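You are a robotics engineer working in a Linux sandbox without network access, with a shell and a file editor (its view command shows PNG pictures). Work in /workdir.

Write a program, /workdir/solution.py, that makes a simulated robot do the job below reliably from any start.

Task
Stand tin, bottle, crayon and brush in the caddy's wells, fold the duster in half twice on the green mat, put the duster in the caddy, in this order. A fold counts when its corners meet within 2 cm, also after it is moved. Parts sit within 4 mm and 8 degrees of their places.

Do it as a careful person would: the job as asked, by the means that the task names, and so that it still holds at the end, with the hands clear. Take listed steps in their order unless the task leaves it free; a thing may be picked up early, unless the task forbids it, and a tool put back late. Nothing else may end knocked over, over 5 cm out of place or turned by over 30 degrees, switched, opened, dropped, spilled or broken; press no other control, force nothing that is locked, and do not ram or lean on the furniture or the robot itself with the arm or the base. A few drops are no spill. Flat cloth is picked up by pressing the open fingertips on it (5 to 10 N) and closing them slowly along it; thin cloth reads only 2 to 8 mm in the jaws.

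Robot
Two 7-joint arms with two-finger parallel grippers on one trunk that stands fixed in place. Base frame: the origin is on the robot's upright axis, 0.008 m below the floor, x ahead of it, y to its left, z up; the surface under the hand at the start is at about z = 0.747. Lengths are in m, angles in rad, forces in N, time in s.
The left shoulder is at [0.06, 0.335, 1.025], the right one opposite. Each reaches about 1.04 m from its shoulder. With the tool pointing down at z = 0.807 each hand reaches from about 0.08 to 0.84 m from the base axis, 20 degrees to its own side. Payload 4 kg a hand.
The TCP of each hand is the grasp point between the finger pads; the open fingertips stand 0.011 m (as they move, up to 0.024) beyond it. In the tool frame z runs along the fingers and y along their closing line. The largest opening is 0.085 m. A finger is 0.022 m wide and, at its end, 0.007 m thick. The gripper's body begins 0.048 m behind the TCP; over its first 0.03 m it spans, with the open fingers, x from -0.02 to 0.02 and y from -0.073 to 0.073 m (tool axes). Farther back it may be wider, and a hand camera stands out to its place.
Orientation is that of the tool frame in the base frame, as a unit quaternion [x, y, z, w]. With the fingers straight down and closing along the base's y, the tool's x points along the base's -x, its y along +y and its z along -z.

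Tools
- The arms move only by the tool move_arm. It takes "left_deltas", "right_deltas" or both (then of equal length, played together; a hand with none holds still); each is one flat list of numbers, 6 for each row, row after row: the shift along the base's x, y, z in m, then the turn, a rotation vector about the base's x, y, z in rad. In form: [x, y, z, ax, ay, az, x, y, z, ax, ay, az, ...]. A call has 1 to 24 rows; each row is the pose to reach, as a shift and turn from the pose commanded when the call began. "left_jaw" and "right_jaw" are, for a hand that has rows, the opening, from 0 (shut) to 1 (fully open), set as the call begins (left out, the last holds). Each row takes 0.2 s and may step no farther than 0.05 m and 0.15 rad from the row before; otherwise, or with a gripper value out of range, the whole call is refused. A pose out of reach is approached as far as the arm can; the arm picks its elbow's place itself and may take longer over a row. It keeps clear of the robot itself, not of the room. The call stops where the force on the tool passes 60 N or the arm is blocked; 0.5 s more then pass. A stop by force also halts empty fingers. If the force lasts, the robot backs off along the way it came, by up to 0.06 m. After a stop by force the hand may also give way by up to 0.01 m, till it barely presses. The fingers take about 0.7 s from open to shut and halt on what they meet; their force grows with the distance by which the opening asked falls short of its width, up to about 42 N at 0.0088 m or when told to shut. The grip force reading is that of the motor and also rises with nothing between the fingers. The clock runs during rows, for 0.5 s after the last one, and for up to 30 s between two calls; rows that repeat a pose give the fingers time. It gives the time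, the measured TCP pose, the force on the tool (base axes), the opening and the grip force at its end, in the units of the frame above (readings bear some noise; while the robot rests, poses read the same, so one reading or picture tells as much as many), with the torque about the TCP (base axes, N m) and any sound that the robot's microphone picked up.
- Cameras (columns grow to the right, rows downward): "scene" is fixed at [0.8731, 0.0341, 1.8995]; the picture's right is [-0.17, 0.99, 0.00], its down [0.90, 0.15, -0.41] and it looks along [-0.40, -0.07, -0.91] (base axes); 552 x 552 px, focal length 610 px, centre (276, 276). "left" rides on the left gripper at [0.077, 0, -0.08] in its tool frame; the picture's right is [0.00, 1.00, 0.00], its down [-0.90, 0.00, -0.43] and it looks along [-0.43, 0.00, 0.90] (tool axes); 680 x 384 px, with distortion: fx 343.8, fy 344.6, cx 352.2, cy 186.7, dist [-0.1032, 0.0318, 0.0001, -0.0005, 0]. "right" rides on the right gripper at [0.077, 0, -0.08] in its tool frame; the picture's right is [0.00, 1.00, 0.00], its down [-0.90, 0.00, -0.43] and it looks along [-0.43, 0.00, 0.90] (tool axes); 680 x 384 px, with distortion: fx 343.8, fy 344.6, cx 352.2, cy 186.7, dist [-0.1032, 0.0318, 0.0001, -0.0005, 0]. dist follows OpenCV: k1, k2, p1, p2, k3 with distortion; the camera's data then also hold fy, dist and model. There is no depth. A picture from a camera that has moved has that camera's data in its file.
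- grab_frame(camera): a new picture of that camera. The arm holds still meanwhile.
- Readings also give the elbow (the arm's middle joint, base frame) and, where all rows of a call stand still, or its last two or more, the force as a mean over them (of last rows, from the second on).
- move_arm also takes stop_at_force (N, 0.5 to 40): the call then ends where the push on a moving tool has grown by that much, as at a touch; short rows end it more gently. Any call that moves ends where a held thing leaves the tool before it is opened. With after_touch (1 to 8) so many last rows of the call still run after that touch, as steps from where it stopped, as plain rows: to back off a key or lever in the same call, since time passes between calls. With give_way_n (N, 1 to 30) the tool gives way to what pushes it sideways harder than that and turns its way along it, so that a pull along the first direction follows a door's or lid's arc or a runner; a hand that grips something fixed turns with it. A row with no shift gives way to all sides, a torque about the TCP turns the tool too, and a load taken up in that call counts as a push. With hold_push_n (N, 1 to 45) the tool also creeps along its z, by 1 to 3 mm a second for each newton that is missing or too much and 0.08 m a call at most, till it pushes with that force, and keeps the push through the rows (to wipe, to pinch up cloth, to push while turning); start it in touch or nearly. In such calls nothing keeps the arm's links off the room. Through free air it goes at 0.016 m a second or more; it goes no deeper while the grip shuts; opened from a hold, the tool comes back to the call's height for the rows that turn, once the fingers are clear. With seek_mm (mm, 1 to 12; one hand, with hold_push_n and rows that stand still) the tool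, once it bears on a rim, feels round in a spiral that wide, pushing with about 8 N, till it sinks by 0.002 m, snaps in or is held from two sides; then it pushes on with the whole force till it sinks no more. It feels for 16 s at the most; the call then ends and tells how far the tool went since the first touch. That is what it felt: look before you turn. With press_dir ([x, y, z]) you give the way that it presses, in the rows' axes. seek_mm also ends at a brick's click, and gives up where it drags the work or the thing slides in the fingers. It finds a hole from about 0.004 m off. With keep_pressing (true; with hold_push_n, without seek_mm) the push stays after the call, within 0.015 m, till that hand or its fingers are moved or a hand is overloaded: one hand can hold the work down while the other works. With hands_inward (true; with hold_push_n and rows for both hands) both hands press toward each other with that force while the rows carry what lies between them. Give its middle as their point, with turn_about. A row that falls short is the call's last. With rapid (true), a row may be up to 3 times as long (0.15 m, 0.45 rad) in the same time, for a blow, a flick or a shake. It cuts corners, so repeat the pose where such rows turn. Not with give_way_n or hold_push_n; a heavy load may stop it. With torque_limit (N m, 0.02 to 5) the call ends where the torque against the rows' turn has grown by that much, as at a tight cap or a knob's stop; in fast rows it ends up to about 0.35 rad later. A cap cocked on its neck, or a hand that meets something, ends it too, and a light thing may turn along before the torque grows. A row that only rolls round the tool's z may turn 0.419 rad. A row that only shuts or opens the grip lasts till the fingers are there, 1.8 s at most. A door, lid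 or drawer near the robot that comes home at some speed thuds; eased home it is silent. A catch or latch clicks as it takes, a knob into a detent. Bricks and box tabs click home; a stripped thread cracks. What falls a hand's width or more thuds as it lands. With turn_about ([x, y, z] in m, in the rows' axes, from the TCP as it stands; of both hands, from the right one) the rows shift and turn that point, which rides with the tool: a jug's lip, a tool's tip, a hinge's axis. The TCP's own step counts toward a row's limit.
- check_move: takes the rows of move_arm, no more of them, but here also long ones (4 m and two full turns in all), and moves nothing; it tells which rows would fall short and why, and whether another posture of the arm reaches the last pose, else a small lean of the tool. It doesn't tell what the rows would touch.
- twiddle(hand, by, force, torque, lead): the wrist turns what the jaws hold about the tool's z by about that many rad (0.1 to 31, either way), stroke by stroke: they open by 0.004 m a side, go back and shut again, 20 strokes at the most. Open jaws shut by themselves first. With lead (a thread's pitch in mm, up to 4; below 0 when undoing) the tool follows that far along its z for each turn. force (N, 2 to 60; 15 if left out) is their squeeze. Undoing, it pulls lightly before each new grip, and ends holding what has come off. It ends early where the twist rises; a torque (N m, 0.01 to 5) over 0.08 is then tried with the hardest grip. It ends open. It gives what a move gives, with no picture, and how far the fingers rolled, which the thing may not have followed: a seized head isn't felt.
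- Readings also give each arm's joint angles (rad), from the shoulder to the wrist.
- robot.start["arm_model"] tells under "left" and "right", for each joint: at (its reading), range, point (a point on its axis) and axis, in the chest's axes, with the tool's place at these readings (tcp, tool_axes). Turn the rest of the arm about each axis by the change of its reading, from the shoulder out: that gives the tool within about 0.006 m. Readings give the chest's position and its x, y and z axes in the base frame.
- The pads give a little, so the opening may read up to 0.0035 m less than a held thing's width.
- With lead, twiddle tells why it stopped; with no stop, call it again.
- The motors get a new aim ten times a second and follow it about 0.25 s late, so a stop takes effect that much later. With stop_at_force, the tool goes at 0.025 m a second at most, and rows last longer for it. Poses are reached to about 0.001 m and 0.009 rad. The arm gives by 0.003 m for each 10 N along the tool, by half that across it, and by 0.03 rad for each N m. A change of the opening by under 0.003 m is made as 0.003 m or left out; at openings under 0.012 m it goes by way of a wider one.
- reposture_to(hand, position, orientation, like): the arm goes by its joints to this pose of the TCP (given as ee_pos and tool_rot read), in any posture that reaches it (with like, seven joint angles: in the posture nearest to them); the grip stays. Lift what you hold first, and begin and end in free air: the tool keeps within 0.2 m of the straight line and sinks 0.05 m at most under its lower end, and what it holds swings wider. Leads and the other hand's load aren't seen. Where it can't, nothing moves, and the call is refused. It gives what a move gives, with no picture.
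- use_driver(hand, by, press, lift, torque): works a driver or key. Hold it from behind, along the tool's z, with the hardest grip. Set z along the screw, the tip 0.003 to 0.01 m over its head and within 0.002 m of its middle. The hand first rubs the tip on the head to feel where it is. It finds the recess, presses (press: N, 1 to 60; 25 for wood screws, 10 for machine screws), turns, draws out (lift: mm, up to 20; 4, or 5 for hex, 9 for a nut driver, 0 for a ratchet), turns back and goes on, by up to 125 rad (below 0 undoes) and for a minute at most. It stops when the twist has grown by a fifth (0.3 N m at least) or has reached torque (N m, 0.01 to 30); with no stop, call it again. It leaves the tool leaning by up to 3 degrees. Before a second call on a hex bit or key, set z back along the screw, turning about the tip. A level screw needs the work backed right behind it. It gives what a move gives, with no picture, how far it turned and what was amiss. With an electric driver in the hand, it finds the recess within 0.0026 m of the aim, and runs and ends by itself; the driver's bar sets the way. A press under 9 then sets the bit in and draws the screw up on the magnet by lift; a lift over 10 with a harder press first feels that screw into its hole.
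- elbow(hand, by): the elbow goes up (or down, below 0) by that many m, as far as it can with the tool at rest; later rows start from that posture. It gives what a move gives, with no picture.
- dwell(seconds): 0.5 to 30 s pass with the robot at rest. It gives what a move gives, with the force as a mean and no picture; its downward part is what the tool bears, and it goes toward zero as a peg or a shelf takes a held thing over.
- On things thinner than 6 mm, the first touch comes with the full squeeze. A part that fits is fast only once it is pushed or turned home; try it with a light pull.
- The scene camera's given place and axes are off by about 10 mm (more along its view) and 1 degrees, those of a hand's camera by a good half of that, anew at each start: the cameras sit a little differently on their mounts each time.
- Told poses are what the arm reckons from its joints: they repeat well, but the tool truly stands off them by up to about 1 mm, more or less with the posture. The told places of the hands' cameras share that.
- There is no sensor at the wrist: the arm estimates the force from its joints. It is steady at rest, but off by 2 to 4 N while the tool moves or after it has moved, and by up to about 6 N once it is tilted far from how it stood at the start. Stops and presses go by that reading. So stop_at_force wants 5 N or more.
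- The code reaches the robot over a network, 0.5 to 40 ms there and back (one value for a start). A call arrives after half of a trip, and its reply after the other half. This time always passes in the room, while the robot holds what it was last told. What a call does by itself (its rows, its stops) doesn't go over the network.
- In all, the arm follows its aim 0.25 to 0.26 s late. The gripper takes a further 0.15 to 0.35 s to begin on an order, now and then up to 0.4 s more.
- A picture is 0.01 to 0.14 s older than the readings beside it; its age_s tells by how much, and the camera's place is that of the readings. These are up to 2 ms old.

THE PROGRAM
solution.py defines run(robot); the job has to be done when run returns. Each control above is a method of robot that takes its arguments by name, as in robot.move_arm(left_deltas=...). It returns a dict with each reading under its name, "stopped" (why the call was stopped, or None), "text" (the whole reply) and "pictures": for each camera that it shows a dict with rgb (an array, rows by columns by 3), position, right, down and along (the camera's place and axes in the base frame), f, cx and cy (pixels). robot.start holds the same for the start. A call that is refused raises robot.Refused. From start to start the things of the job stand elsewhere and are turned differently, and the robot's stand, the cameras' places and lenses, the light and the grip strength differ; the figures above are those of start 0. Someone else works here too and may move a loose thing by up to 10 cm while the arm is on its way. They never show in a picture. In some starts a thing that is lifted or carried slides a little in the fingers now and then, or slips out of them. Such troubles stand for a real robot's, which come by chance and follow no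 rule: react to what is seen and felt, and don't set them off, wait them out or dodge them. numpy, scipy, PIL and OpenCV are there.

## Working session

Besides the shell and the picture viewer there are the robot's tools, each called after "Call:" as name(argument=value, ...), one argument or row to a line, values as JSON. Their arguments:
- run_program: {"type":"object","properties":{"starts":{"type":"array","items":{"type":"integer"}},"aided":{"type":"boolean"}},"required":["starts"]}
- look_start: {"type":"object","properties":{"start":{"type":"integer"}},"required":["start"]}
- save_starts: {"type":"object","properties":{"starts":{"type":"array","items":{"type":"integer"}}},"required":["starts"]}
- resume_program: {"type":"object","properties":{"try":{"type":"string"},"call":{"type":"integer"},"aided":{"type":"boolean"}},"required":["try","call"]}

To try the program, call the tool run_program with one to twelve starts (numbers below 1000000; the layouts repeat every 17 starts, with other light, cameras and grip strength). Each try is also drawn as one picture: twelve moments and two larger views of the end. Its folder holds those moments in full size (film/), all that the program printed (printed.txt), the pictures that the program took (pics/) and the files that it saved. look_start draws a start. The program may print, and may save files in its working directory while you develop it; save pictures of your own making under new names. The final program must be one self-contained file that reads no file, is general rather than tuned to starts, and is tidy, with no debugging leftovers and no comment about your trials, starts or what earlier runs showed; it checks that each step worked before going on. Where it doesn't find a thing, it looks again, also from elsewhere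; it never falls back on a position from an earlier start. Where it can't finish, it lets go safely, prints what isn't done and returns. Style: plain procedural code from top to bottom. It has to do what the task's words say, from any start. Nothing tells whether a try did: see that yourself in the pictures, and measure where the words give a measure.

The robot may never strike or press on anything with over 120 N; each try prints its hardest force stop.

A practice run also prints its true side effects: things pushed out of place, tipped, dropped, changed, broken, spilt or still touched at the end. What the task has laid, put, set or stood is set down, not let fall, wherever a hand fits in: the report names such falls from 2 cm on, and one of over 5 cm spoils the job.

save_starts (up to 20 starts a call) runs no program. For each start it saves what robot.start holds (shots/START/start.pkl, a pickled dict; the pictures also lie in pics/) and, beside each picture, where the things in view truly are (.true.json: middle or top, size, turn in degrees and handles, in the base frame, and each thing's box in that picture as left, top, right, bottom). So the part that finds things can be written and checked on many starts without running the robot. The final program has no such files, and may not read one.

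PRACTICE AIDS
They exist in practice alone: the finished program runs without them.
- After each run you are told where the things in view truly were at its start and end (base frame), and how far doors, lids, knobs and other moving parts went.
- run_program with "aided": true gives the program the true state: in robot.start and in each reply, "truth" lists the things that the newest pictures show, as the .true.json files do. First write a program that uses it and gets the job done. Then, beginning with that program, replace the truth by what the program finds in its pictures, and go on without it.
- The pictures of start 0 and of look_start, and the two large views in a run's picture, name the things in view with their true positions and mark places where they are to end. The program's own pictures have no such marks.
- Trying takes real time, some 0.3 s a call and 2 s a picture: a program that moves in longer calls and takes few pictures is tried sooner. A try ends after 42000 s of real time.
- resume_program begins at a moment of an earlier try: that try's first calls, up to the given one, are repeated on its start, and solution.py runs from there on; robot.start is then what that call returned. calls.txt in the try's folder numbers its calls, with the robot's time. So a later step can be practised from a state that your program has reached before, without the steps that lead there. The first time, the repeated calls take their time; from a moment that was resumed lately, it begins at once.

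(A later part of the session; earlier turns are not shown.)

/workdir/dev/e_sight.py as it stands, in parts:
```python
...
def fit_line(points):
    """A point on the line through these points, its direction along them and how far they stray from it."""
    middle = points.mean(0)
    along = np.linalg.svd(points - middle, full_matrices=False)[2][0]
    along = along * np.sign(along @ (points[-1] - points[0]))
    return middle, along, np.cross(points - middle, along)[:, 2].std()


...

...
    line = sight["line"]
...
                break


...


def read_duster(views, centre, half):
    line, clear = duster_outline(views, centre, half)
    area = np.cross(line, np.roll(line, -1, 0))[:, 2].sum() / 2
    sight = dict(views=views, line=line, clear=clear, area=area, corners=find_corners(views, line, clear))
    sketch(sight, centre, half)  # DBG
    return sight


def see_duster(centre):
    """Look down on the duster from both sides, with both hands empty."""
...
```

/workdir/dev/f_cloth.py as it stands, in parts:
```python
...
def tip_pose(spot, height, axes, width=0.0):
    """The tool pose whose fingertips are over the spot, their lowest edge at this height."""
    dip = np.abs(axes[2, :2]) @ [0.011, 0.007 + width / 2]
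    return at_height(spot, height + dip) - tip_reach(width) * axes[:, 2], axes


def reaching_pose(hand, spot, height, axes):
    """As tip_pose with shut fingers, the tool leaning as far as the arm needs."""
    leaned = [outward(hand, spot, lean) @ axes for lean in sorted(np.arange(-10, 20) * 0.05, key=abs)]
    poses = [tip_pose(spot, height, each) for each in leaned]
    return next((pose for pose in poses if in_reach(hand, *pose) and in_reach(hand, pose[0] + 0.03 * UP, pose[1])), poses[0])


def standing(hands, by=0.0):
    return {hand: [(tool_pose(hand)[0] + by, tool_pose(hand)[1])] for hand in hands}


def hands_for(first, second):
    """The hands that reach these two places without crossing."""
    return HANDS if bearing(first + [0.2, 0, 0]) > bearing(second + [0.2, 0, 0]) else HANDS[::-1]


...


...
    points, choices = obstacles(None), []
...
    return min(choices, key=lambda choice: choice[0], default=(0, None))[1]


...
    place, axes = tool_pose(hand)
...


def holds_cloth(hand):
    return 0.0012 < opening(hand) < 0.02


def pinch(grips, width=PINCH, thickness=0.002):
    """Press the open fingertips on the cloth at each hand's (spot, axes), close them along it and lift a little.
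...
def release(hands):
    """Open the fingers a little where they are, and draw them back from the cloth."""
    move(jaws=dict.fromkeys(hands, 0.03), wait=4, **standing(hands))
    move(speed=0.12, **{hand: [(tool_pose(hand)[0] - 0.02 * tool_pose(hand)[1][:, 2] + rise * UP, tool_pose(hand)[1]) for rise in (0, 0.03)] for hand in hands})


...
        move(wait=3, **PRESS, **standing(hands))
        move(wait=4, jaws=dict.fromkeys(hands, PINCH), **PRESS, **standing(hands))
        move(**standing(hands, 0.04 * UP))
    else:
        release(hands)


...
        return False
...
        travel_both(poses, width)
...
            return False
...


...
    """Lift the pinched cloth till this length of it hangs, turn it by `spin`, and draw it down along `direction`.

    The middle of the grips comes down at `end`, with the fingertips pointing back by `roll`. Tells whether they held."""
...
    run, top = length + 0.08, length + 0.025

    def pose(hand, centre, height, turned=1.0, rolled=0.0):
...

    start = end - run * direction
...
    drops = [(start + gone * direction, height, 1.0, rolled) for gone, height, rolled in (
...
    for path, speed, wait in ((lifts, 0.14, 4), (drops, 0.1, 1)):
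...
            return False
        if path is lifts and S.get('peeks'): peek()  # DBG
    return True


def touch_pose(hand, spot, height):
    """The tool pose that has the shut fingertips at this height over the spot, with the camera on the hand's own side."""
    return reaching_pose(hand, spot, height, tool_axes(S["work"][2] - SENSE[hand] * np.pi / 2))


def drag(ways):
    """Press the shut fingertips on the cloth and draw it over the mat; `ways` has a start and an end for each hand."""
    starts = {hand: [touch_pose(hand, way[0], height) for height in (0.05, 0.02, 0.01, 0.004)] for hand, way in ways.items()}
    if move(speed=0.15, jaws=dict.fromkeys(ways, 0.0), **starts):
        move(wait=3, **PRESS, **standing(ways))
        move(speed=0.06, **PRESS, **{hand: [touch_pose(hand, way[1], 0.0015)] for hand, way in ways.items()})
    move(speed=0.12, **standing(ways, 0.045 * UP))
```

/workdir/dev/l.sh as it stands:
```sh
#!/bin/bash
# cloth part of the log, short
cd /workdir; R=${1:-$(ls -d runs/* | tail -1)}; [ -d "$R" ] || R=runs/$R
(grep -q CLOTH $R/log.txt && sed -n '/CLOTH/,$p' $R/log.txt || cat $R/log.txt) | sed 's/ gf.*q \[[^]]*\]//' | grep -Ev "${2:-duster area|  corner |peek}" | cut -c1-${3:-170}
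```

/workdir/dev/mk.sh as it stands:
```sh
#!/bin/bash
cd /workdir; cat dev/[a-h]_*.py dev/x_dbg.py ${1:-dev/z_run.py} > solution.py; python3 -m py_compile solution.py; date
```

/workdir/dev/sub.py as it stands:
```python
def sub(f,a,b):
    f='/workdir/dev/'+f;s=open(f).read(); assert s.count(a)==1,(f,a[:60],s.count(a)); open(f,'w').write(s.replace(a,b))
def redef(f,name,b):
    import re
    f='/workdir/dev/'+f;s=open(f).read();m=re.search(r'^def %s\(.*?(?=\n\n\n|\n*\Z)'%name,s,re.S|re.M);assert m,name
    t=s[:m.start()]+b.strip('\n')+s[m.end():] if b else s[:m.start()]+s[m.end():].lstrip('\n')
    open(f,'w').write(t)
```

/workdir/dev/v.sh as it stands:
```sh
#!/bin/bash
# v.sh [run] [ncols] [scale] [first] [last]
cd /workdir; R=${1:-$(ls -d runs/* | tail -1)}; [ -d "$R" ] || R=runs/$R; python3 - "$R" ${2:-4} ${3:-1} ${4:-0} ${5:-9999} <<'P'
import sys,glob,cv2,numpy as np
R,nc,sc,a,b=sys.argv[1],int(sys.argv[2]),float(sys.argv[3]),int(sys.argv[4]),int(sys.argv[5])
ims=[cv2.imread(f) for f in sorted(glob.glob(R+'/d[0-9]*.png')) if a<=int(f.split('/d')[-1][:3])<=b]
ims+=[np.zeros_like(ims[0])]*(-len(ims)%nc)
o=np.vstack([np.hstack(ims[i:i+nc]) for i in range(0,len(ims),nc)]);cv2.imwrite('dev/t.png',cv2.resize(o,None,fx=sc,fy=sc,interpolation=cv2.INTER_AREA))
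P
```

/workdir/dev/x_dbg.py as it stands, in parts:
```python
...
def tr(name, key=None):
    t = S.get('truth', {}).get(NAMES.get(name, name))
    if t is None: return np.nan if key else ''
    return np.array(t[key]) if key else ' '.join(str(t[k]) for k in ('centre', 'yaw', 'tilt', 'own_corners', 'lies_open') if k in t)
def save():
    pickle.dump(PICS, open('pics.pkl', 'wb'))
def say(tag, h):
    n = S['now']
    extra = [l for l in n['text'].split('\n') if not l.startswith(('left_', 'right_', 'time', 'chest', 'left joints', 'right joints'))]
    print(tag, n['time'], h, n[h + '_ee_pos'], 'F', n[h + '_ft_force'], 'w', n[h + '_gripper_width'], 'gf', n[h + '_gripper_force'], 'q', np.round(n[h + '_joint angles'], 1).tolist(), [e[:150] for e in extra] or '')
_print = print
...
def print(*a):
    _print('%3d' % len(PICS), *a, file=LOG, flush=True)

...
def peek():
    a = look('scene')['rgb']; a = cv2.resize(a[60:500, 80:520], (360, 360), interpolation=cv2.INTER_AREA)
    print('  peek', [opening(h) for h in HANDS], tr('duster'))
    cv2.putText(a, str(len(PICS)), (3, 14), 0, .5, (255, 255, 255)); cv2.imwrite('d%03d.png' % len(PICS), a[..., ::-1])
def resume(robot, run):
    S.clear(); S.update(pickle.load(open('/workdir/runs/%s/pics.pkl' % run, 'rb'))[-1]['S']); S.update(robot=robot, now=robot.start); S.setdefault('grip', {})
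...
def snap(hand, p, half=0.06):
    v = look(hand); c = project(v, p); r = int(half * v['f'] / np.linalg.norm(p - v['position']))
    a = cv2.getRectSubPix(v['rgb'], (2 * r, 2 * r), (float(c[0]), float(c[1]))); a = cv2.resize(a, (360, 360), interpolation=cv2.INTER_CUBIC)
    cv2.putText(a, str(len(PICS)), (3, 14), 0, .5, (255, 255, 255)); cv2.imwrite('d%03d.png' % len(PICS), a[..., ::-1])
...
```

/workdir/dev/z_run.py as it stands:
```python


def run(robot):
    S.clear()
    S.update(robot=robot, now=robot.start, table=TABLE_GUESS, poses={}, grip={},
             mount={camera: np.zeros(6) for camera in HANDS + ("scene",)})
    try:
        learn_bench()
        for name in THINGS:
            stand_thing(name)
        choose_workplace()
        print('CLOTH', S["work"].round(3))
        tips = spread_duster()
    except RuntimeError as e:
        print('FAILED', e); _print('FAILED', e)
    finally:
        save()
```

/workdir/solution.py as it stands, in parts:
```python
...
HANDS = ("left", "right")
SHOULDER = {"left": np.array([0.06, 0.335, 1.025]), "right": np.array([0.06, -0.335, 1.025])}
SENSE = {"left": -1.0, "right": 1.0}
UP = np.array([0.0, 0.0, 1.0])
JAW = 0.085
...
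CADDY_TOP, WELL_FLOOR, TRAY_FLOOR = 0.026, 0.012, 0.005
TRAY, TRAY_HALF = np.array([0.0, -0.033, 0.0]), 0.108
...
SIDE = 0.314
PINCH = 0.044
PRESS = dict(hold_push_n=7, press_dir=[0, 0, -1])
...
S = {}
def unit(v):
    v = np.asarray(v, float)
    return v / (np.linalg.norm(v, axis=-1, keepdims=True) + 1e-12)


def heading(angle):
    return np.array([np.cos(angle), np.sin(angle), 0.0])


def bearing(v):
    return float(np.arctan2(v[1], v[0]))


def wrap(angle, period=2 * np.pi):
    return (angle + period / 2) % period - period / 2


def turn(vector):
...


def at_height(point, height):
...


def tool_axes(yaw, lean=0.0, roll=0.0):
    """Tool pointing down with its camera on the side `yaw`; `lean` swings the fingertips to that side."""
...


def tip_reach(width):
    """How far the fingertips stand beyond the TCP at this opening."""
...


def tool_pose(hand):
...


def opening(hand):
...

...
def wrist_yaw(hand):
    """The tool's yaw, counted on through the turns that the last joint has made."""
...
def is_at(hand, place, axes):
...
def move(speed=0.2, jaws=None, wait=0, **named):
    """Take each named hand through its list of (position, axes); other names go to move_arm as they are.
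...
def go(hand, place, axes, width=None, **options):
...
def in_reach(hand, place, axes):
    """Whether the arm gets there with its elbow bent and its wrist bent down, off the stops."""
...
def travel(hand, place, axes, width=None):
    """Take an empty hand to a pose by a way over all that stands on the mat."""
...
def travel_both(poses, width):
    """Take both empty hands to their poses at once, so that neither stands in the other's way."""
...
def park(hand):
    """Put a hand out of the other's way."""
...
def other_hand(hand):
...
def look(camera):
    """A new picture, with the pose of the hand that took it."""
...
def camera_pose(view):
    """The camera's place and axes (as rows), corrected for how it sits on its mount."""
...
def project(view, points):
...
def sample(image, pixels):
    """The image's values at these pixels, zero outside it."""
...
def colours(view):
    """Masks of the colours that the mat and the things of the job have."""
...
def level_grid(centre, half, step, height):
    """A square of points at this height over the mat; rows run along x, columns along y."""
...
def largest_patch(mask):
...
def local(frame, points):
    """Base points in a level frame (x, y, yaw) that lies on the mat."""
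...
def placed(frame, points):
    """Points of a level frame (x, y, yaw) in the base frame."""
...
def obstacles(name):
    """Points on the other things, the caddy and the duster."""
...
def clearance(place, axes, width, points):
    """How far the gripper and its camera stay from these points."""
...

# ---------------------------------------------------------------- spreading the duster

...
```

View /workdir/dev/t.png

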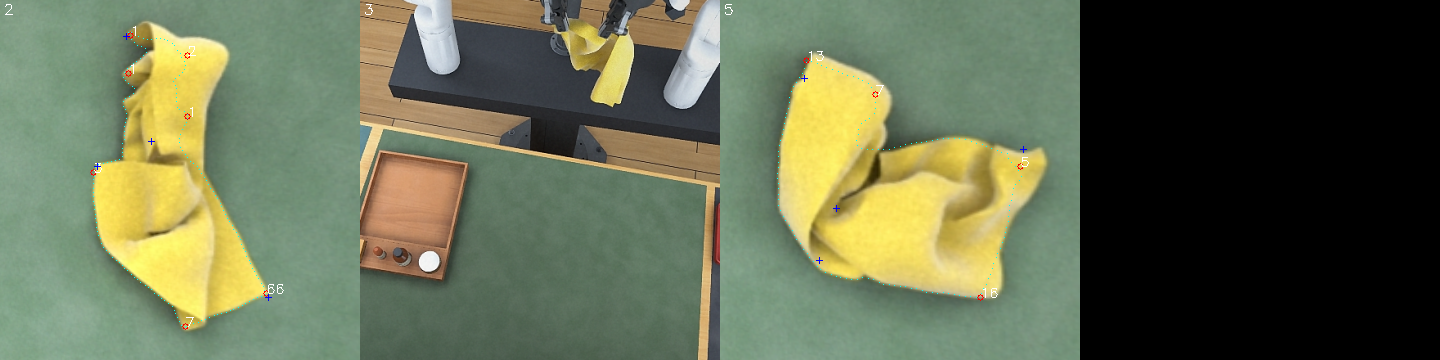

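```bash
cd /workdir && python3 - <<'P'
import sys; sys.path.insert(0,'dev')
from sub import sub, redef
s=open('dev/f_spread.py').read()
head=s[:s.index('# ---------------------------------------------------------------- spreading the duster')]
open('dev/f_spread.py','w').write(head.rstrip('\n')+'\n\n\n#END\n')
redef('f_spread.py','lean_apart','')
redef('f_spread.py','lay_out','''
def lay_out(hands, spin, end, direction, length, roll=0.0, floor=0.0, slack=0.0):
    """Lift the pinched cloth till this length of it hangs, turn it by `spin`, and draw it down along `direction`.

    The middle of the grips comes down at `end`, with the fingertips pointing back by `roll`. Tells whether they held."""
    grips = {hand: (fingertips(hand), bearing(tool_pose(hand)[1][:, 0])) for hand in hands}
    middle = np.mean([spot for spot, _ in grips.values()], 0)
    run, top = length + 0.08, length + 0.025

    def pose(hand, centre, height, turned=1.0, rolled=0.0):
        spot, yaw = grips[hand]
        arm = turn(turned * spin * UP) @ (spot - middle)
        axes = turn(rolled * roll * np.cross(UP, direction)) @ tool_axes(yaw + turned * spin)
        return reaching_pose(hand, centre + arm - slack / 2 * unit(arm), floor + height, axes)

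    start = end - run * direction
    lifts = [(middle + part * (start - middle), (0.8 + 0.2 * min(1, 4 * part)) * top, part) for part in np.linspace(0, 1, 5)]
    drops = [(start + gone * direction, height, 1.0, rolled) for gone, height, rolled in (
        (0.02, length + 0.005, 0), (0.08, length - 0.02, 0), (0.08 + 0.5 * length, 0.5 * length, 0.5), (run - 0.015, 0.025, 0.9), (run, 0.01, 1))]
    for path, speed, wait in ((lifts, 0.14, 4), (drops, 0.1, 1)):
        arrived = move(speed=speed, wait=wait, **{hand: [pose(hand, *step) for step in path] for hand in hands})
        if not (arrived and all(map(holds_cloth, hands))):
            return False
        if path is lifts and S.get('peeks'): peek()  # DBG
    return True
''')
redef('f_spread.py','holds_cloth','''
def fingertips(hand):
    place, axes = tool_pose(hand)
    return place + tip_reach(0) * axes[:, 2]


def holds_cloth(hand):
    return 0.0012 < opening(hand) < 0.02
''')
redef('f_spread.py','unpinch','''
def unpinch(hands, floor=0.0):
    """Press the pinched cloth down and open the fingers along it, which draws the pinched ridge flat."""
    poses = {hand: level_pose(hand, fingertips(hand), floor + 0.004, bearing(tool_pose(hand)[1][:, 0])) for hand in hands}
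    if all(poses.values()) and move(speed=0.05, **{hand: [pose] for hand, pose in poses.items()}):
        move(wait=3, **PRESS, **standing(hands))
        move(wait=4, jaws=dict.fromkeys(hands, PINCH), **PRESS, **standing(hands))
        move(**standing(hands, 0.04 * UP))
    else:
        release(hands)


def take_cloth(ridges, spin, width=PINCH, thickness=0.002):
    """Pinch up a ridge at each hand's (spot, bearing), with wrist room to turn it by `spin`. Tells whether the hands hold it."""
    grips = {hand: (spot, pinch_axes(hand, spot, ridge, spin)) for hand, (spot, ridge) in ridges.items()}
    if any(axes is None for _, axes in grips.values()):
        print('   no axes', ridges)  # DBG
        return False
    poses = {hand: reaching_pose(hand, spot, 0.11, axes) for hand, (spot, axes) in grips.items()}
    if len(poses) > 1:
        travel_both(poses, width)
    for hand, pose in poses.items():
        if not is_at(hand, *pose) and not travel(hand, *pose, width):
            return False
    return pinch(grips, width, thickness)
''')
redef('f_spread.py','pinch_axes','''
def level_pose(hand, spot, height, yaw):
    """A tool pose with this yaw that has both fingertips equally high over the spot, or None."""
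    poses = [tip_pose(spot, height, tool_axes(yaw, lean)) for lean in sorted(np.arange(-6, 7) * 0.1, key=abs)]
    return next((pose for pose in poses if in_reach(hand, *pose) and in_reach(hand, pose[0] + 0.04 * UP, pose[1])), None)


def pinch_axes(hand, spot, ridge, spin=0.0):
    """Tool axes that pinch a ridge with this bearing at the spot, with wrist room to turn it by `spin`; or None."""
    points, choices = obstacles(None), []
    for yaw in (ridge, ridge + np.pi):
        twist = wrap(yaw - bearing(spot - SHOULDER[hand]))
        twist = max(abs(twist), abs(twist + spin))
        pose = level_pose(hand, spot, 0.0, yaw)
        if pose and clearance(*pose, PINCH, points) > 0.004:
            choices.append((0.1 * twist + 3 * max(twist - 2.2, 0) + 0.2 * SENSE[hand] * pose[1][1, 0], pose[1]))
    return min(choices, key=lambda choice: choice[0], default=(0, None))[1]
''')
sub('f_spread.py','''**{hand: [(tool_pose(hand)[0] - 0.03 * tool_pose(hand)[1][:, 2] + 0.02 * UP, tool_pose(hand)[1])] for hand in hands})''',
'''**{hand: [(tool_pose(hand)[0] - 0.02 * tool_pose(hand)[1][:, 2] + rise * UP, tool_pose(hand)[1]) for rise in (0, 0.03)] for hand in hands})''')
sub('f_spread.py','\n\n\n#END\n','\n')
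sub('e_sight.py','def read_duster(','''def straight_edges(sight):
    """The long straight stretches of the outline, as (first end, second end) anticlockwise."""
    line = sight["line"]
    for first in range(0, len(line), 3):
        for count in range(min(164, len(line) // 2), 84, -4):
            picks = (first + np.arange(count)) % len(line)
            middle, along, _ = fit_line(line[picks])
            if np.abs(np.cross(line[picks] - middle, along)[:, 2]).max() < 0.006 and sight["clear"][picks].all():
                yield tuple(middle + along * ((line[end] - middle) @ along) for end in picks[[0, -1]])
                break


def end_height(sight, out):
    """How high the duster's farthest end along `out` stands, from how differently the two cameras see it."""
    end = sight["line"][np.argmax(sight["line"] @ out)]
    grid = level_grid(end, 0.05, 0.0005, 0.001)
    reaches, slopes = [], []
    for view in sight["views"]:
        camera = camera_pose(view)[0]
        patch = largest_patch(sample(colours(view)["cloth"], project(view, grid)) > 0.6)
        reaches.append((grid[patch] @ out).max(initial=end @ out))
        slopes.append((end - camera) @ out / (camera[2] - S["table"]))
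    return (reaches[0] - reaches[1]) * (slopes[0] - slopes[1]) / max((slopes[0] - slopes[1]) ** 2, 0.1)


def read_duster(''')
P
cat > dev/g_spread.py <<'P'


# ---------------------------------------------------------------- spreading the duster

def see_closely(hand, spot):
    """The duster's outline round a spot, from above it."""
    yaw = S["work"][2] - SENSE[hand] * np.pi / 2
    travel(hand, *touch_pose(hand, spot - 0.02 * heading(yaw), 0.16), JAW)
    return read_duster([look(hand)], spot, 0.14)


def corner_toward(sight, out):
    """The corner at which the outline reaches farthest along `out`, or None where it ends blunt."""
    farthest = (sight["line"] @ out).max(initial=-1)
    pointed = [corner for corner in sight["corners"] if corner["pointed"] and corner["tip"] @ out > farthest - 0.008 and corner["inward"] @ out < -0.85]
    return max(pointed, key=lambda corner: corner["rating"], default=None)


def blunt_end(sight, out):
    """The middle of the fold at which the outline ends along `out`, and the depth of the flap that such a fold hides."""
    line = sight["line"]
    end = line[line @ out > (line @ out).max() - 0.01]
    return end.mean(0), max(np.ptp(end @ np.cross(UP, out)) / 2 - 0.005, 0.005)


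def untuck(hand, near, depth, out):
    """Roll out a corner that is tucked under, by drawing the cloth back over it and out again."""
    depth = np.clip(depth, 0.015, 0.06)
    behind, way = near - (depth + 0.022) * out, (2 * depth + 0.035) * out
    print('   untuck', hand, near.round(3), round(depth, 3))  # DBG
    travel(hand, *touch_pose(hand, behind, 0.11), 0.0)
    drag({hand: (behind, behind - way)})
    drag({hand: (near - 0.018 * out - way, near - 0.016 * out)})


def uncurl(hand, near, depth, out):
    """Stroke a corner that stands up down, and stiffen it with a pinch along its middle."""
    tip = near + depth * out
    axes = pinch_axes(hand, tip - 0.032 * out, bearing(out))
    print('   uncurl', hand, near.round(3), round(depth, 3))  # DBG
    if axes is not None and travel(hand, *reaching_pose(hand, near - 0.045 * out, 0.11, axes), 0.0):
        move(speed=0.15, **{hand: [tip_pose(near - 0.045 * out, 0.012, axes)]})
        move(speed=0.05, **{hand: [tip_pose(spot, height, axes) for spot, height in (
            (near - 0.02 * out, 0.006), (tip - 0.012 * out, 0.003), (tip - 0.012 * out, 0.03))]})
        pinch({hand: (tip - 0.032 * out, axes)})
        unpinch([hand])


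def hang_by_corner(corner):
    """Lift the duster by a corner and lay it across the workplace, so that the opposite corner trails. Gives that corner, or None."""
    work = S["work"]
    direction, end, length = heading(work[2] + 0.8), placed(work, [0.18, 0.16, 0]), np.sqrt(2) * SIDE - 0.04
    park("right")
    close = [each for each in see_closely("left", corner["tip"])["corners"] if np.linalg.norm(each["tip"] - corner["tip"]) < 0.035]
    if not close:
        return None
    corner = min(close, key=lambda each: np.linalg.norm(each["tip"] - corner["tip"]))
    ridge = bearing(-corner["inward"])
    spin = wrap(bearing(direction) - ridge)
    if not take_cloth({"left": (corner["tip"] + 0.032 * corner["inward"], ridge)}, spin):
        return None
    spin = np.clip(wrist_yaw("left") + spin, -2.8, 1.5) - wrist_yaw("left")
    if not lay_out(["left"], spin, end, direction, length):
        return None
    peek()  # DBG
    near = end - length * direction
    for attempt in range(3):
        sight = see_closely("right", near)
        opposite = corner_toward(sight, -direction)
        if opposite or attempt == 2 or sight["area"] < 0.003:
            print('   kite', opposite and (np.linalg.norm(opposite["tip"] - end).round(3), round(opposite["rating"], 2), np.round(opposite["lengths"], 2)))  # DBG
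            return opposite if opposite and np.linalg.norm(opposite["tip"] - end) > length - 0.035 else None
        near, depth = blunt_end(sight, -direction)
        untuck("right", near, depth, -direction)


def stretch(opposite):
    """With one corner in the left hand, take the hem by the opposite corner and lay the duster down between them."""
    work = S["work"]
    side = int(opposite["lengths"][0] < min(0.09, opposite["lengths"][1]))
    hem = opposite["sides"][side]
    across = unit(opposite["inward"] - (opposite["inward"] @ hem) * hem)
    spot = opposite["tip"] + np.clip(opposite["lengths"][side] - 0.01, 0.05, 0.08) * hem + 0.022 * across
    spin = wrap(work[2] + np.pi / 2 - bearing(fingertips("left") - spot))
    if take_cloth({"right": (spot, bearing(hem))}, spin):
        lay_out(HANDS, spin, placed(work, [0.14, 0, 0]), heading(work[2]), 0.74 * SIDE, slack=0.014)


def rated_hems(sight, used):
    """The duster's straight edges, those first that most look like a whole hem and do not face the direction `used`."""
    def merit_of(ends):
        ratings = [max((corner["rating"] for corner in sight["corners"] if np.linalg.norm(corner["tip"] - end) < 0.015), default=0.0) for end in ends]
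        out = np.cross(unit(ends[1] - ends[0]), UP)
        return np.linalg.norm(ends[1] - ends[0]) + 0.15 * np.sqrt(ratings).sum() - 0.1 * (out @ used > 0.9)

    hems = [(merit_of(ends), ends) for ends in straight_edges(sight)]
    return sorted(hems, key=lambda hem: -hem[0])


def hem_grips(first, second):
    """The ridges by which both hands take this hem, the spin that lays it across the robot and the way it then faces; or None."""
    along = unit(second - first)
    out = np.cross(along, UP)
    spots = (first + 0.04 * along - 0.028 * out, second - 0.04 * along - 0.028 * out)
    ridges = {hand: (spot, bearing(along)) for hand, spot in zip(hands_for(*spots), spots)}
    spin = wrap(S["work"][2] + np.pi / 2 - bearing(ridges["left"][0] - ridges["right"][0]))
    if all(pinch_axes(hand, *ridge, spin) is not None for hand, ridge in ridges.items()):
        return ridges, spin, turn(spin * UP) @ out
    return None


def put_down():
    """Lay what the hands still hold of the duster on the workplace, and let go."""
    holding = [hand for hand in HANDS if holds_cloth(hand)]
    height = max((fingertips(hand)[2] - S["table"] for hand in holding), default=0.0)
    if height > 0.035:
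        if len(holding) == 1:
            park(other_hand(holding[0]))
        spots = {hand: local(S["work"], fingertips(hand)) for hand in holding}
        middle = np.mean(list(spots.values()), 0)
        way = 1.0 if middle[0] < 0 else -1.0
        move(speed=0.12, **{hand: [reaching_pose(hand, placed(S["work"], spots[hand] - middle + [way * ahead, 0, 0]), level,
                                                 tool_axes(bearing(tool_pose(hand)[1][:, 0])))
                                   for ahead, level in ((-0.45 * height, height), (0.45 * height, 0.012))] for hand in holding})
    if holding:
        unpinch(holding)


def diagonals(sight):
    """The four directions in which the corners of a nearly open duster should point, anticlockwise."""
    angle = np.radians(cv2.minAreaRect((1000 * sight["line"][:, :2]).astype(np.float32))[2])
    return [heading(angle + np.pi / 4 + quarter * np.pi / 2) for quarter in range(4)]


def pull_flat(tips, outs, first):
    """Draw two opposite corners to where those of a flat square would lie."""
    ways = {}
    for hand, k in zip(hands_for(tips[first], tips[first + 2]), (first, first + 2)):
        ways[hand] = (tips[k] - 0.03 * outs[k], tips.mean(0) + (SIDE / np.sqrt(2) - 0.028) * outs[k])
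    travel_both({hand: touch_pose(hand, ways[hand][0], 0.12) for hand in HANDS}, 0.0)
    drag(ways)


def spread_duster(centre):
    """Get the duster to lie open and flat on the mat. Gives its four corners, anticlockwise."""
    used, relays, repairs, pulls = np.zeros(3), 0, 0, 0
    for round_ in range(S.get('rounds', 12)):
        sight = see_duster(centre)
        centre, outs = sight["line"].mean(0), diagonals(sight)
        corners = [corner_toward(sight, out) for out in outs]
        heights = [end_height(sight, out) for out in outs]
        ends = [blunt_end(sight, out) for out in outs]
        faults = [k for k in range(4) if not corners[k] or heights[k] > 0.008]
        nearly = sight["area"] > 0.8 * SIDE ** 2 and max(depth for _, depth in ends) < 0.06
        print('ROUND', round_, S["now"]["time"], 'area %.2f' % (sight["area"] / SIDE ** 2), [int(bool(c)) for c in corners], 'h', np.round(heights, 3), 'depth', np.round([e[1] for e in ends], 3))  # DBG
        if nearly and not faults:
            tips = np.array([corner["tip"] for corner in corners])
            sides = np.linalg.norm(tips - np.roll(tips, 1, 0), axis=1)
            spans = np.linalg.norm(tips[:2] - tips[2:], axis=1)
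            print('   sides', sides.round(3), spans.round(3))  # DBG
            if sides.min() > SIDE - 0.005 or pulls > 1:
                return tips
            for first in np.argsort(spans):
                pull_flat(tips, outs, first)
            pulls += 1
        elif nearly and repairs < 3:
            for k in faults:
                hand = hands_for(ends[k][0], centre)[0]
                park(other_hand(hand))
                (uncurl if heights[k] > 0.008 else untuck)(hand, *ends[k], outs[k])
            repairs += 1
        else:
            hems = [ends for merit, ends in rated_hems(sight, used) if merit > 0.28 and relays < 3]
            plan = next(filter(None, (hem_grips(*hem) for hem in hems)), None)
            print('   hems', [(round(m, 2), np.round(e, 2)[:, :2].tolist()) for m, e in rated_hems(sight, used)[:1]], plan and round(plan[1], 2))  # DBG
            if plan:
                ridges, spin, used = plan
                if take_cloth(ridges, spin):
                    lay_out(HANDS, spin, at_height(S["work"], 0) + (SIDE / 2 - 0.04) * used, used, SIDE - 0.05)
                relays += 1
            else:
                opposite = hang_by_corner(max(sight["corners"], key=lambda corner: corner["rating"]))
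                if opposite:
                    stretch(opposite)
                used, relays = np.zeros(3), 0
            put_down()
            centre, repairs, pulls = at_height(S["work"], 0), 0, 0
    raise RuntimeError("the duster would not lie flat")
P
cat > dev/h_fold.py <<'P'


# ---------------------------------------------------------------- folding the duster

def bounds(sight, along):
    """The middle of the smallest rectangle round the outline, that of its axes which is nearest to `along`, and its size along and across that."""
    angle = np.radians(cv2.minAreaRect((1000 * sight["line"][:, :2]).astype(np.float32))[2])
    frame = [0, 0, bearing(along) + wrap(angle - bearing(along), np.pi / 2)]
    points = local(frame, sight["line"])
    return placed(frame, (points.min(0) + points.max(0)) / 2), heading(frame[2]), np.ptp(points, axis=0)[:2]


def fold_once(tips):
    """Lift the open duster by its middle line, so that its halves hang together, and lay them down as one."""
    work = S["work"]
    middles = (tips + np.roll(tips, 1, 0)) / 2
    k = np.argmax(local(work, middles)[:, 1])
    along = unit(middles[k] - middles[k - 2])
    spin = wrap(work[2] + np.pi / 2 - bearing(along))
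    ridges = {"left": (middles[k] - 0.035 * along, bearing(along)), "right": (middles[k - 2] + 0.035 * along, bearing(along))}
    if not (take_cloth(ridges, spin) and lay_out(HANDS, spin, placed(work, [-0.04, 0, 0]), -heading(work[2]), SIDE / 2 - 0.025, roll=0.45)):
        return None
    release(HANDS)
    sight = see_duster(placed(work, [0.03, 0, 0]))
    middle, along, size = bounds(sight, heading(work[2]))
    print('FOLD1', size.round(3), 'area %.3f' % (sight["area"] / SIDE ** 2), gaps())  # DBG
    return middle, along


def fold_again(middle, along):
    """Fold the halved duster across its middle in the same way."""
    work = S["work"]
    spin, direction = wrap(work[2] - bearing(along)), heading(work[2] - np.pi / 2)
    park("left")
    if not (take_cloth({"right": (middle, bearing(along))}, spin, 0.05, 0.004)
            and lay_out(["right"], spin, placed(work, [0, -0.06, 0]), direction, SIDE / 2 - 0.027, roll=0.45)):
        return None
    release(["right"])
    sight = see_duster(at_height(work, 0))
    middle, along, size = bounds(sight, direction)
    print('FOLD2', size.round(3), 'area %.3f' % (sight["area"] / SIDE ** 2), gaps())  # DBG
    return middle, along, size


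def stow_duster(middle, along, size):
    """Take the folded duster behind its last crease and lay it in the caddy's tray."""
    direction = heading(bearing(along) + wrap(S["caddy"][2] - bearing(along), np.pi))
    spin = wrap(bearing(direction) - bearing(along))
    park("left")
    if take_cloth({"right": (middle + (size[0] / 2 - 0.035) * along, bearing(along) + np.pi / 2)}, spin, 0.055, 0.008):
        lay_out(["right"], spin, placed(S["caddy"], TRAY) + (size[0] / 2 - 0.05) * direction, direction, size[0] - 0.06, floor=TRAY_FLOOR + 0.004)
        peek(); print('   laid', gaps())  # DBG
        release(["right"])
    sight = see_duster(placed(S["caddy"], TRAY))
    print('STOWED', bounds(sight, direction)[2].round(3), gaps())  # DBG
P
cat >> dev/x_dbg.py <<'P'
def gaps():
    c = tr('duster', 'own_corners')
    if not np.ndim(c): return ''
    return 'gaps %s z %s' % ([int(1000 * np.linalg.norm(c[i] - c[j])) for i, j in ((0, 1), (2, 3), (1, 2), (3, 0), (0, 2), (1, 3))], (1000 * (c[:, 2] - S['table'])).round())
P
cat > dev/y2.py <<'P'


def run(robot):
    resume(robot, '025_start0'); S['peeks'] = True; S['rounds'] = 6
    try:
        tips = spread_duster(at_height(S["work"], 0))
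        stow_duster(*fold_again(*fold_once(tips)))
    except RuntimeError as e:
        print('FAILED', e); _print('FAILED', e)
    finally:
        save()
P
git mv 2>/dev/null; mv dev/f_spread.py dev/f_cloth.py; dev/mk.sh dev/y2.py; python3 -m pyflakes solution.py 2>&1 | head
```

```text
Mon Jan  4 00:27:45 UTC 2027
python3.13: No module named pyflakes
```

Call:
resume_program(
  try="025_start0",
  call=176,
  aided=true,
)

```text
start 0: the program ran to its end; ended at 496 s after 100 calls; force stops 0; side effects: none; picture: runs/027_start0/film.png
truly, at the start (base frame, m): caddy middle [0.52, -0.303, 0.76], turned -90.0 degrees; wax tin middle [0.63, -0.096, 0.762], turned 56.0 degrees; oil bottle middle [0.489, 0.094, 0.787], turned 161.0 degrees; filler crayon middle [0.357, -0.073, 0.78], turned -85.0 degrees; buffing brush middle [0.454, -0.053, 0.764], turned -118.0 degrees; duster middle [0.513, 0.213, 0.764], its own corners [[0.633, 0.247, 0.749], [0.535, 0.224, 0.748], [0.391, 0.116, 0.748], [0.512, 0.274, 0.748]], 25% lying open; green mat top [0.649, -0.023, 0.747], turned 89.0 degrees; caddy top [0.487, -0.303, 0.752], turned 90.0 degrees; short divider middle [0.572, -0.536, 0.763], turned -91.0 degrees
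truly, at the end (base frame, m): caddy middle [0.52, -0.303, 0.76], turned -90.0 degrees; wax tin middle [0.634, -0.222, 0.774], turned 44.0 degrees; oil bottle middle [0.635, -0.284, 0.799], turned 164.0 degrees; filler crayon middle [0.635, -0.336, 0.792], turned 171.0 degrees; buffing brush middle [0.635, -0.391, 0.776], turned -179.0 degrees; duster middle [0.486, -0.308, 0.76], its own corners [[0.581, -0.254, 0.753], [0.556, -0.227, 0.753], [0.545, -0.225, 0.757], [0.557, -0.247, 0.759]], 25% lying open; green mat top [0.649, -0.023, 0.747], turned 89.0 degrees; caddy top [0.487, -0.303, 0.752], turned 90.0 degrees; short divider middle [0.572, -0.536, 0.763], turned -91.0 degrees; drawer pull middle [0.371, -0.562, 0.768], turned -91.0 degrees; long divider middle [0.445, -0.588, 0.763], turned -91.0 degrees; short divider middle [0.571, -0.578, 0.763], turned -91.0 degrees; drawer side middle [0.57, -0.621, 0.776], turned -91.0 degrees; drawer pull middle [0.37, -0.622, 0.768], turned -91.0 degrees; drawer side middle [0.569, -0.666, 0.776], turned -91.0 degrees
```

```bash
cd /workdir; dev/l.sh "" "  corner " 230; dev/v.sh "" 4 1
```

```text
  2   duster area 0.0851 [0.515, 0.022, 0.751] [[0.665, -0.14, 0.751], [0.364, -0.118, 0.748], [0.371, 0.189, 0.751], [0.634, 0.159, 0.765]] 0.87
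  2 ROUND 0 324.6 area 0.86 [1, 1, 1, 0] h [0.007 0.    0.006 0.017] depth [0.005 0.005 0.005 0.02 ]
  2    uncurl left [0.644 0.148 0.748] 0.02
  2    pinched {'left': (array([0.635, 0.14 ]), 0.0021)}
  4   duster area 0.0865 [0.519, 0.027, 0.751] [[0.68, -0.124, 0.751], [0.365, -0.119, 0.748], [0.371, 0.189, 0.751], [0.645, 0.172, 0.755]] 0.87
  4 ROUND 1 354.4 area 0.88 [1, 1, 1, 1] h [0.006 0.001 0.006 0.009] depth [0.005 0.005 0.006 0.008]
  4    uncurl left [0.649 0.163 0.748] 0.008
  4    pinched {'left': (array([0.632, 0.146]), 0.0017)}
  6   duster area 0.0894 [0.522, 0.032, 0.751] [[0.686, -0.117, 0.751], [0.372, -0.121, 0.748], [0.369, 0.189, 0.751], [0.65, 0.178, 0.748]] 0.91
  6 ROUND 2 382.9 area 0.91 [1, 1, 1, 1] h [0.002 0.006 0.    0.006] depth [0.007 0.005 0.005 0.006]
  6    sides [0.295 0.281 0.306 0.313] [0.403 0.44 ]
  8   duster area 0.0978 [0.519, 0.027, 0.749] [[0.669, -0.138, 0.75], [0.358, -0.124, 0.748], [0.366, 0.191, 0.751], [0.679, 0.177, 0.748]] 0.99
  8 ROUND 3 404.0 area 0.99 [1, 1, 1, 1] h [ 0.005 -0.001  0.004  0.001] depth [0.005 0.006 0.006 0.007]
  8    sides [0.316 0.313 0.31  0.318] [0.448 0.441]
  8    pinched {'left': (array([0.524, 0.149]), 0.0021), 'right': (array([ 0.518, -0.096]), 0.0021)}
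  9   peek [0.0021, 0.0021] [0.691, 0.027, 0.84] [[0.691, -0.139, 0.782], [0.678, -0.122, 0.764], [0.693, 0.188, 0.763], [0.702, 0.174, 0.762]] 0.09
 11   duster area 0.0503 [0.539, 0.032, 0.75] [[0.599, -0.134, 0.753], [0.613, -0.121, 0.757], [0.614, 0.193, 0.748], [0.622, 0.181, 0.75]] 0.5
 11 FOLD1 [0.163 0.327] area 0.510 gaps [19, 14, 314, 315, 327, 302] z [ 6. 10.  1.  3.]
 11    pinched {'right': (array([0.54 , 0.032]), 0.0021)}
 12   peek [0.0848, 0.0021] [0.513, 0.183, 0.84] [[0.582, 0.185, 0.763], [0.564, 0.179, 0.748], [0.558, 0.183, 0.748], [0.561, 0.213, 0.764]] 0.08
 14   duster area 0.0254 [0.504, 0.033, 0.754] [[0.582, 0.107, 0.748], [0.554, 0.129, 0.748], [0.543, 0.133, 0.75], [0.554, 0.119, 0.754]] 0.27
 14 FOLD2 [0.17  0.175] area 0.257 gaps [35, 18, 11, 31, 46, 11] z [1. 1. 3. 7.]
 14    pinched {'right': (array([ 0.518, -0.011]), 0.0036)}
 15   peek [0.0848, 0.0036] [0.484, -0.144, 0.859] [[0.575, -0.129, 0.806], [0.551, -0.135, 0.782], [0.541, -0.122, 0.78], [0.549, -0.108, 0.812]] 0.09
 16   peek [0.0848, 0.0036] [0.486, -0.305, 0.765] [[0.581, -0.257, 0.753], [0.556, -0.23, 0.753], [0.545, -0.227, 0.757], [0.557, -0.25, 0.759]] 0.21
 16    laid gaps [36, 26, 12, 25, 47, 20] z [ 6.  6. 10. 12.]
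 18   duster area 0.0229 [0.486, -0.308, 0.76] [[0.581, -0.254, 0.753], [0.556, -0.227, 0.753], [0.545, -0.225, 0.757], [0.557, -0.247, 0.759]] 0.25
 18 STOWED [0.148 0.182] gaps [36, 25, 11, 25, 46, 20] z [ 6.  6. 10. 12.]
```

View /workdir/dev/t.png

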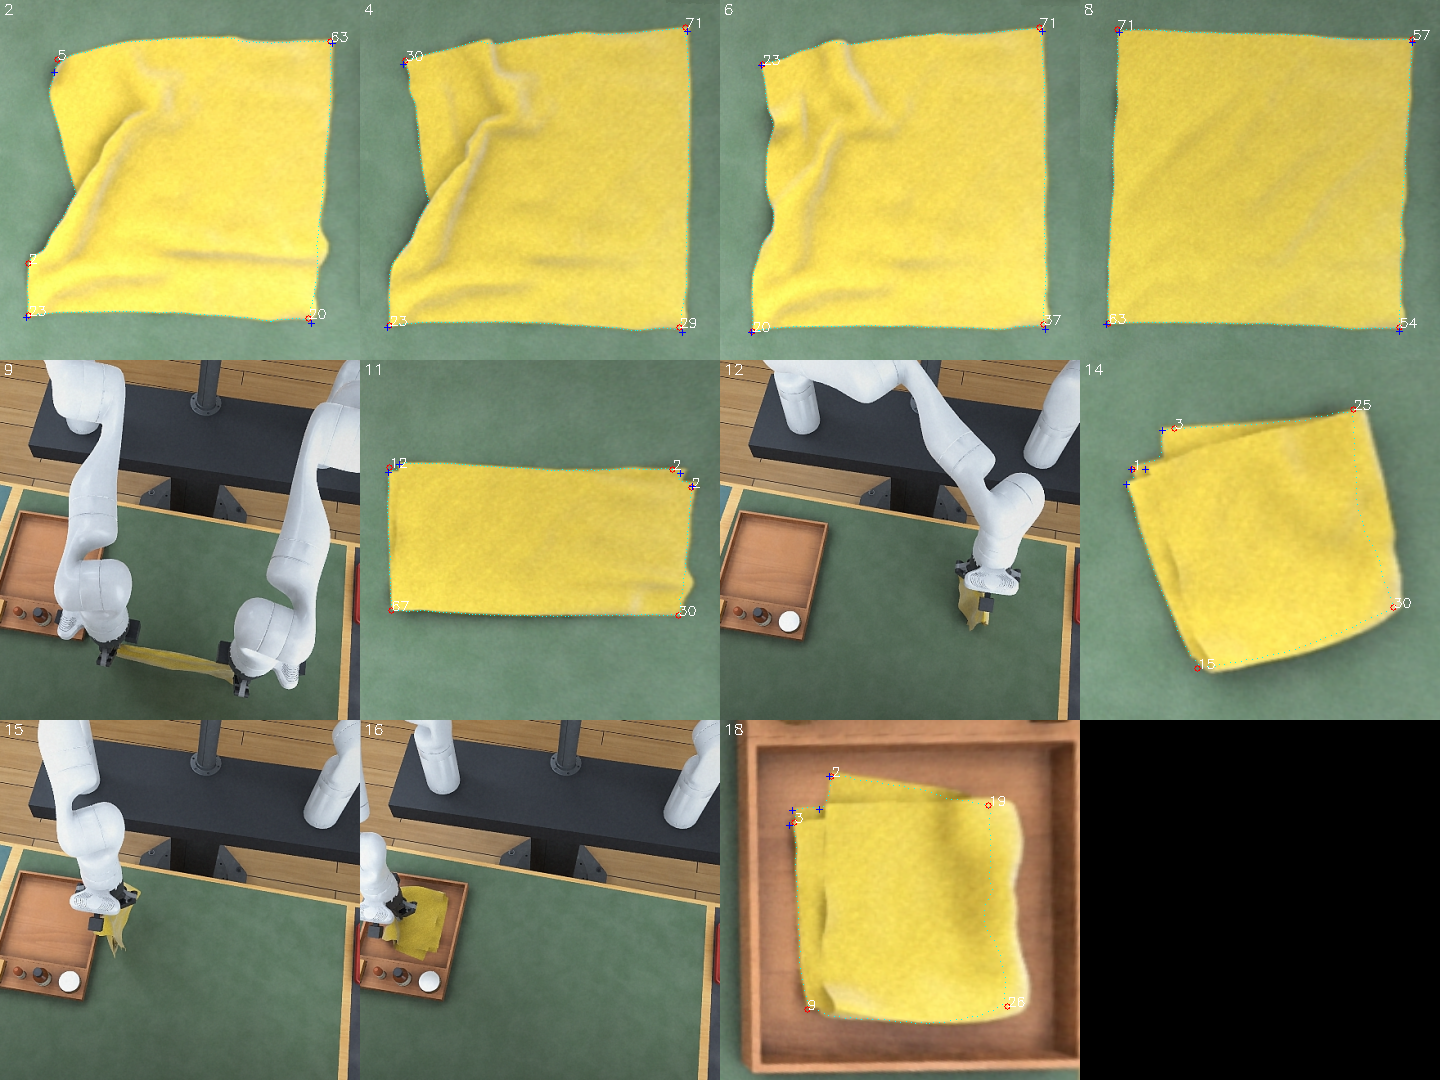

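```bash
cd /workdir && ls runs/022_start10 | head -30; python3 - <<'P'
import glob,cv2,numpy as np
rows=[]
for r in (20,21,22,23):
    ims=[cv2.imread(f) for f in sorted(glob.glob(f'runs/0{r}_start10/d[0-9]*.png'))][-7:]
    ims+=[np.zeros((360,360,3),np.uint8)]*(7-len(ims)); rows.append(np.hstack(ims))
cv2.imwrite('dev/t.png',cv2.resize(np.vstack(rows),None,fx=.6,fy=.6,interpolation=cv2.INTER_AREA))
P
grep -n grab_frame runs/027_start0/calls.txt | tail -13
```

```text
calls.txt
film
film.png
log.txt
moves.txt
pics
printed.txt
solution.py
213:213 383.0 s grab_frame
227:227 404.0 s grab_frame
228:228 404.1 s grab_frame
236:236 421.6 s grab_frame
242:242 432.4 s grab_frame
243:243 432.4 s grab_frame
252:252 451.8 s grab_frame
258:258 463.9 s grab_frame
259:259 463.9 s grab_frame
268:268 483.9 s grab_frame
270:270 487.7 s grab_frame
275:275 495.9 s grab_frame
276:276 496.0 s grab_frame
```

View /workdir/dev/t.png

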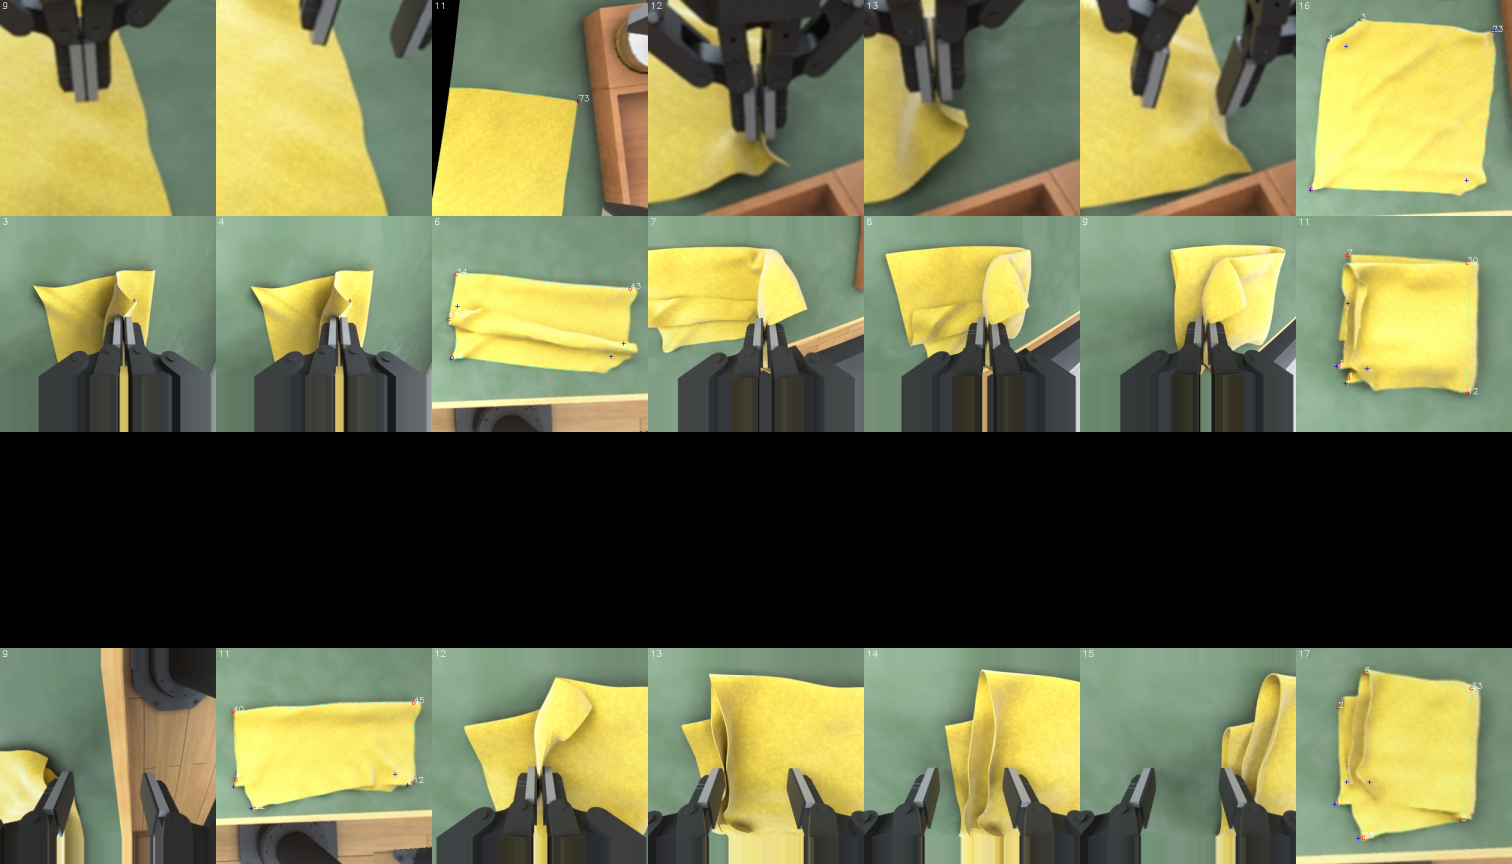

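```bash
cd /workdir && cat > dev/y2.py <<'P'


def oc():
    look('right'); return tr('duster', 'own_corners')
def run(robot):
    resume(robot, '025_start0')
    try:
        park('left')
        for force, width, steps in ((7, 0.05, 1), (10, 0.05, 6), (16, 0.05, 1), (7, 0.07, 1)):
            c0 = oc(); spot = np.array([0.545, c0[:, 1].mean(), 0]); axes = tool_axes(0.0); H = ['right']
            if force == 7 and width == 0.05: travel('right', *tip_pose(spot, 0.11, axes), width)
            for height, speed in ((0.03, 0.15), (0.007, 0.05)): go('right', *tip_pose(spot, height, axes, width), width, speed=speed)
            P = dict(hold_push_n=force, press_dir=[0, 0, -1])
            move(wait=4, **P, **standing(H)); say('pressed', 'right')
            for w in np.linspace(width, 0, steps + 1)[1:]:
                if 0 < w < 0.012: continue
                move(wait=6 if w == 0 else 1, jaws={'right': w}, **P, **standing(H))
            say('shut', 'right')
            c1 = oc(); snap('right', spot + [0.02, 0, S['table']], 0.05)
            move(speed=0.05, wait=1, **standing(H, 0.03 * UP)); c2 = oc(); snap('right', spot + [0.02, 0, S['table'] + 0.03], 0.05)
            print(force, width, steps, opening('right'), (1000 * (c1 - c0))[:, 1].round(), (1000 * (c2 - c0))[:, 1].round())
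            move(speed=0.05, **standing(H, -0.026 * UP))
            move(wait=3, **P, **standing(H)); move(wait=4, jaws={'right': width}, **P, **standing(H)); move(**standing(H, 0.04 * UP))
            print('   back', (1000 * (oc() - c0))[:, 1].round())
    except RuntimeError as e:
        print('FAILED', e); _print('FAILED', e)
    finally:
        save()
P
dev/mk.sh dev/y2.py
```

```text
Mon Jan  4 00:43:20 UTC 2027
```

Call:
resume_program(
  try="027_start0",
  call=243,
  aided=true,
)

```text
start 0: the program ran to its end; ended at 508 s after 66 calls; force stops 0; side effects: none; picture: runs/028_start0/film.png
truly, at the start (base frame, m): caddy middle [0.52, -0.303, 0.76], turned -90.0 degrees; wax tin middle [0.63, -0.096, 0.762], turned 56.0 degrees; oil bottle middle [0.489, 0.094, 0.787], turned 161.0 degrees; filler crayon middle [0.357, -0.073, 0.78], turned -85.0 degrees; buffing brush middle [0.454, -0.053, 0.764], turned -118.0 degrees; duster middle [0.513, 0.213, 0.764], its own corners [[0.633, 0.247, 0.749], [0.535, 0.224, 0.748], [0.391, 0.116, 0.748], [0.512, 0.274, 0.748]], 25% lying open; green mat top [0.649, -0.023, 0.747], turned 89.0 degrees; caddy top [0.487, -0.303, 0.752], turned 90.0 degrees; short divider middle [0.572, -0.536, 0.763], turned -91.0 degrees
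truly, at the end (base frame, m): caddy middle [0.52, -0.303, 0.76], turned -90.0 degrees; wax tin middle [0.634, -0.222, 0.774], turned 44.0 degrees; oil bottle middle [0.635, -0.284, 0.799], turned 164.0 degrees; filler crayon middle [0.635, -0.336, 0.792], turned 171.0 degrees; buffing brush middle [0.635, -0.391, 0.776], turned -179.0 degrees; duster middle [0.547, 0.039, 0.751], its own corners [[0.633, -0.095, 0.754], [0.631, -0.097, 0.753], [0.62, 0.19, 0.75], [0.633, 0.15, 0.749]], 46% lying open; green mat top [0.649, -0.023, 0.747], turned 89.0 degrees; caddy top [0.487, -0.303, 0.752], turned 90.0 degrees; scrap tray middle [0.447, 0.472, 0.758], turned -91.0 degrees
```

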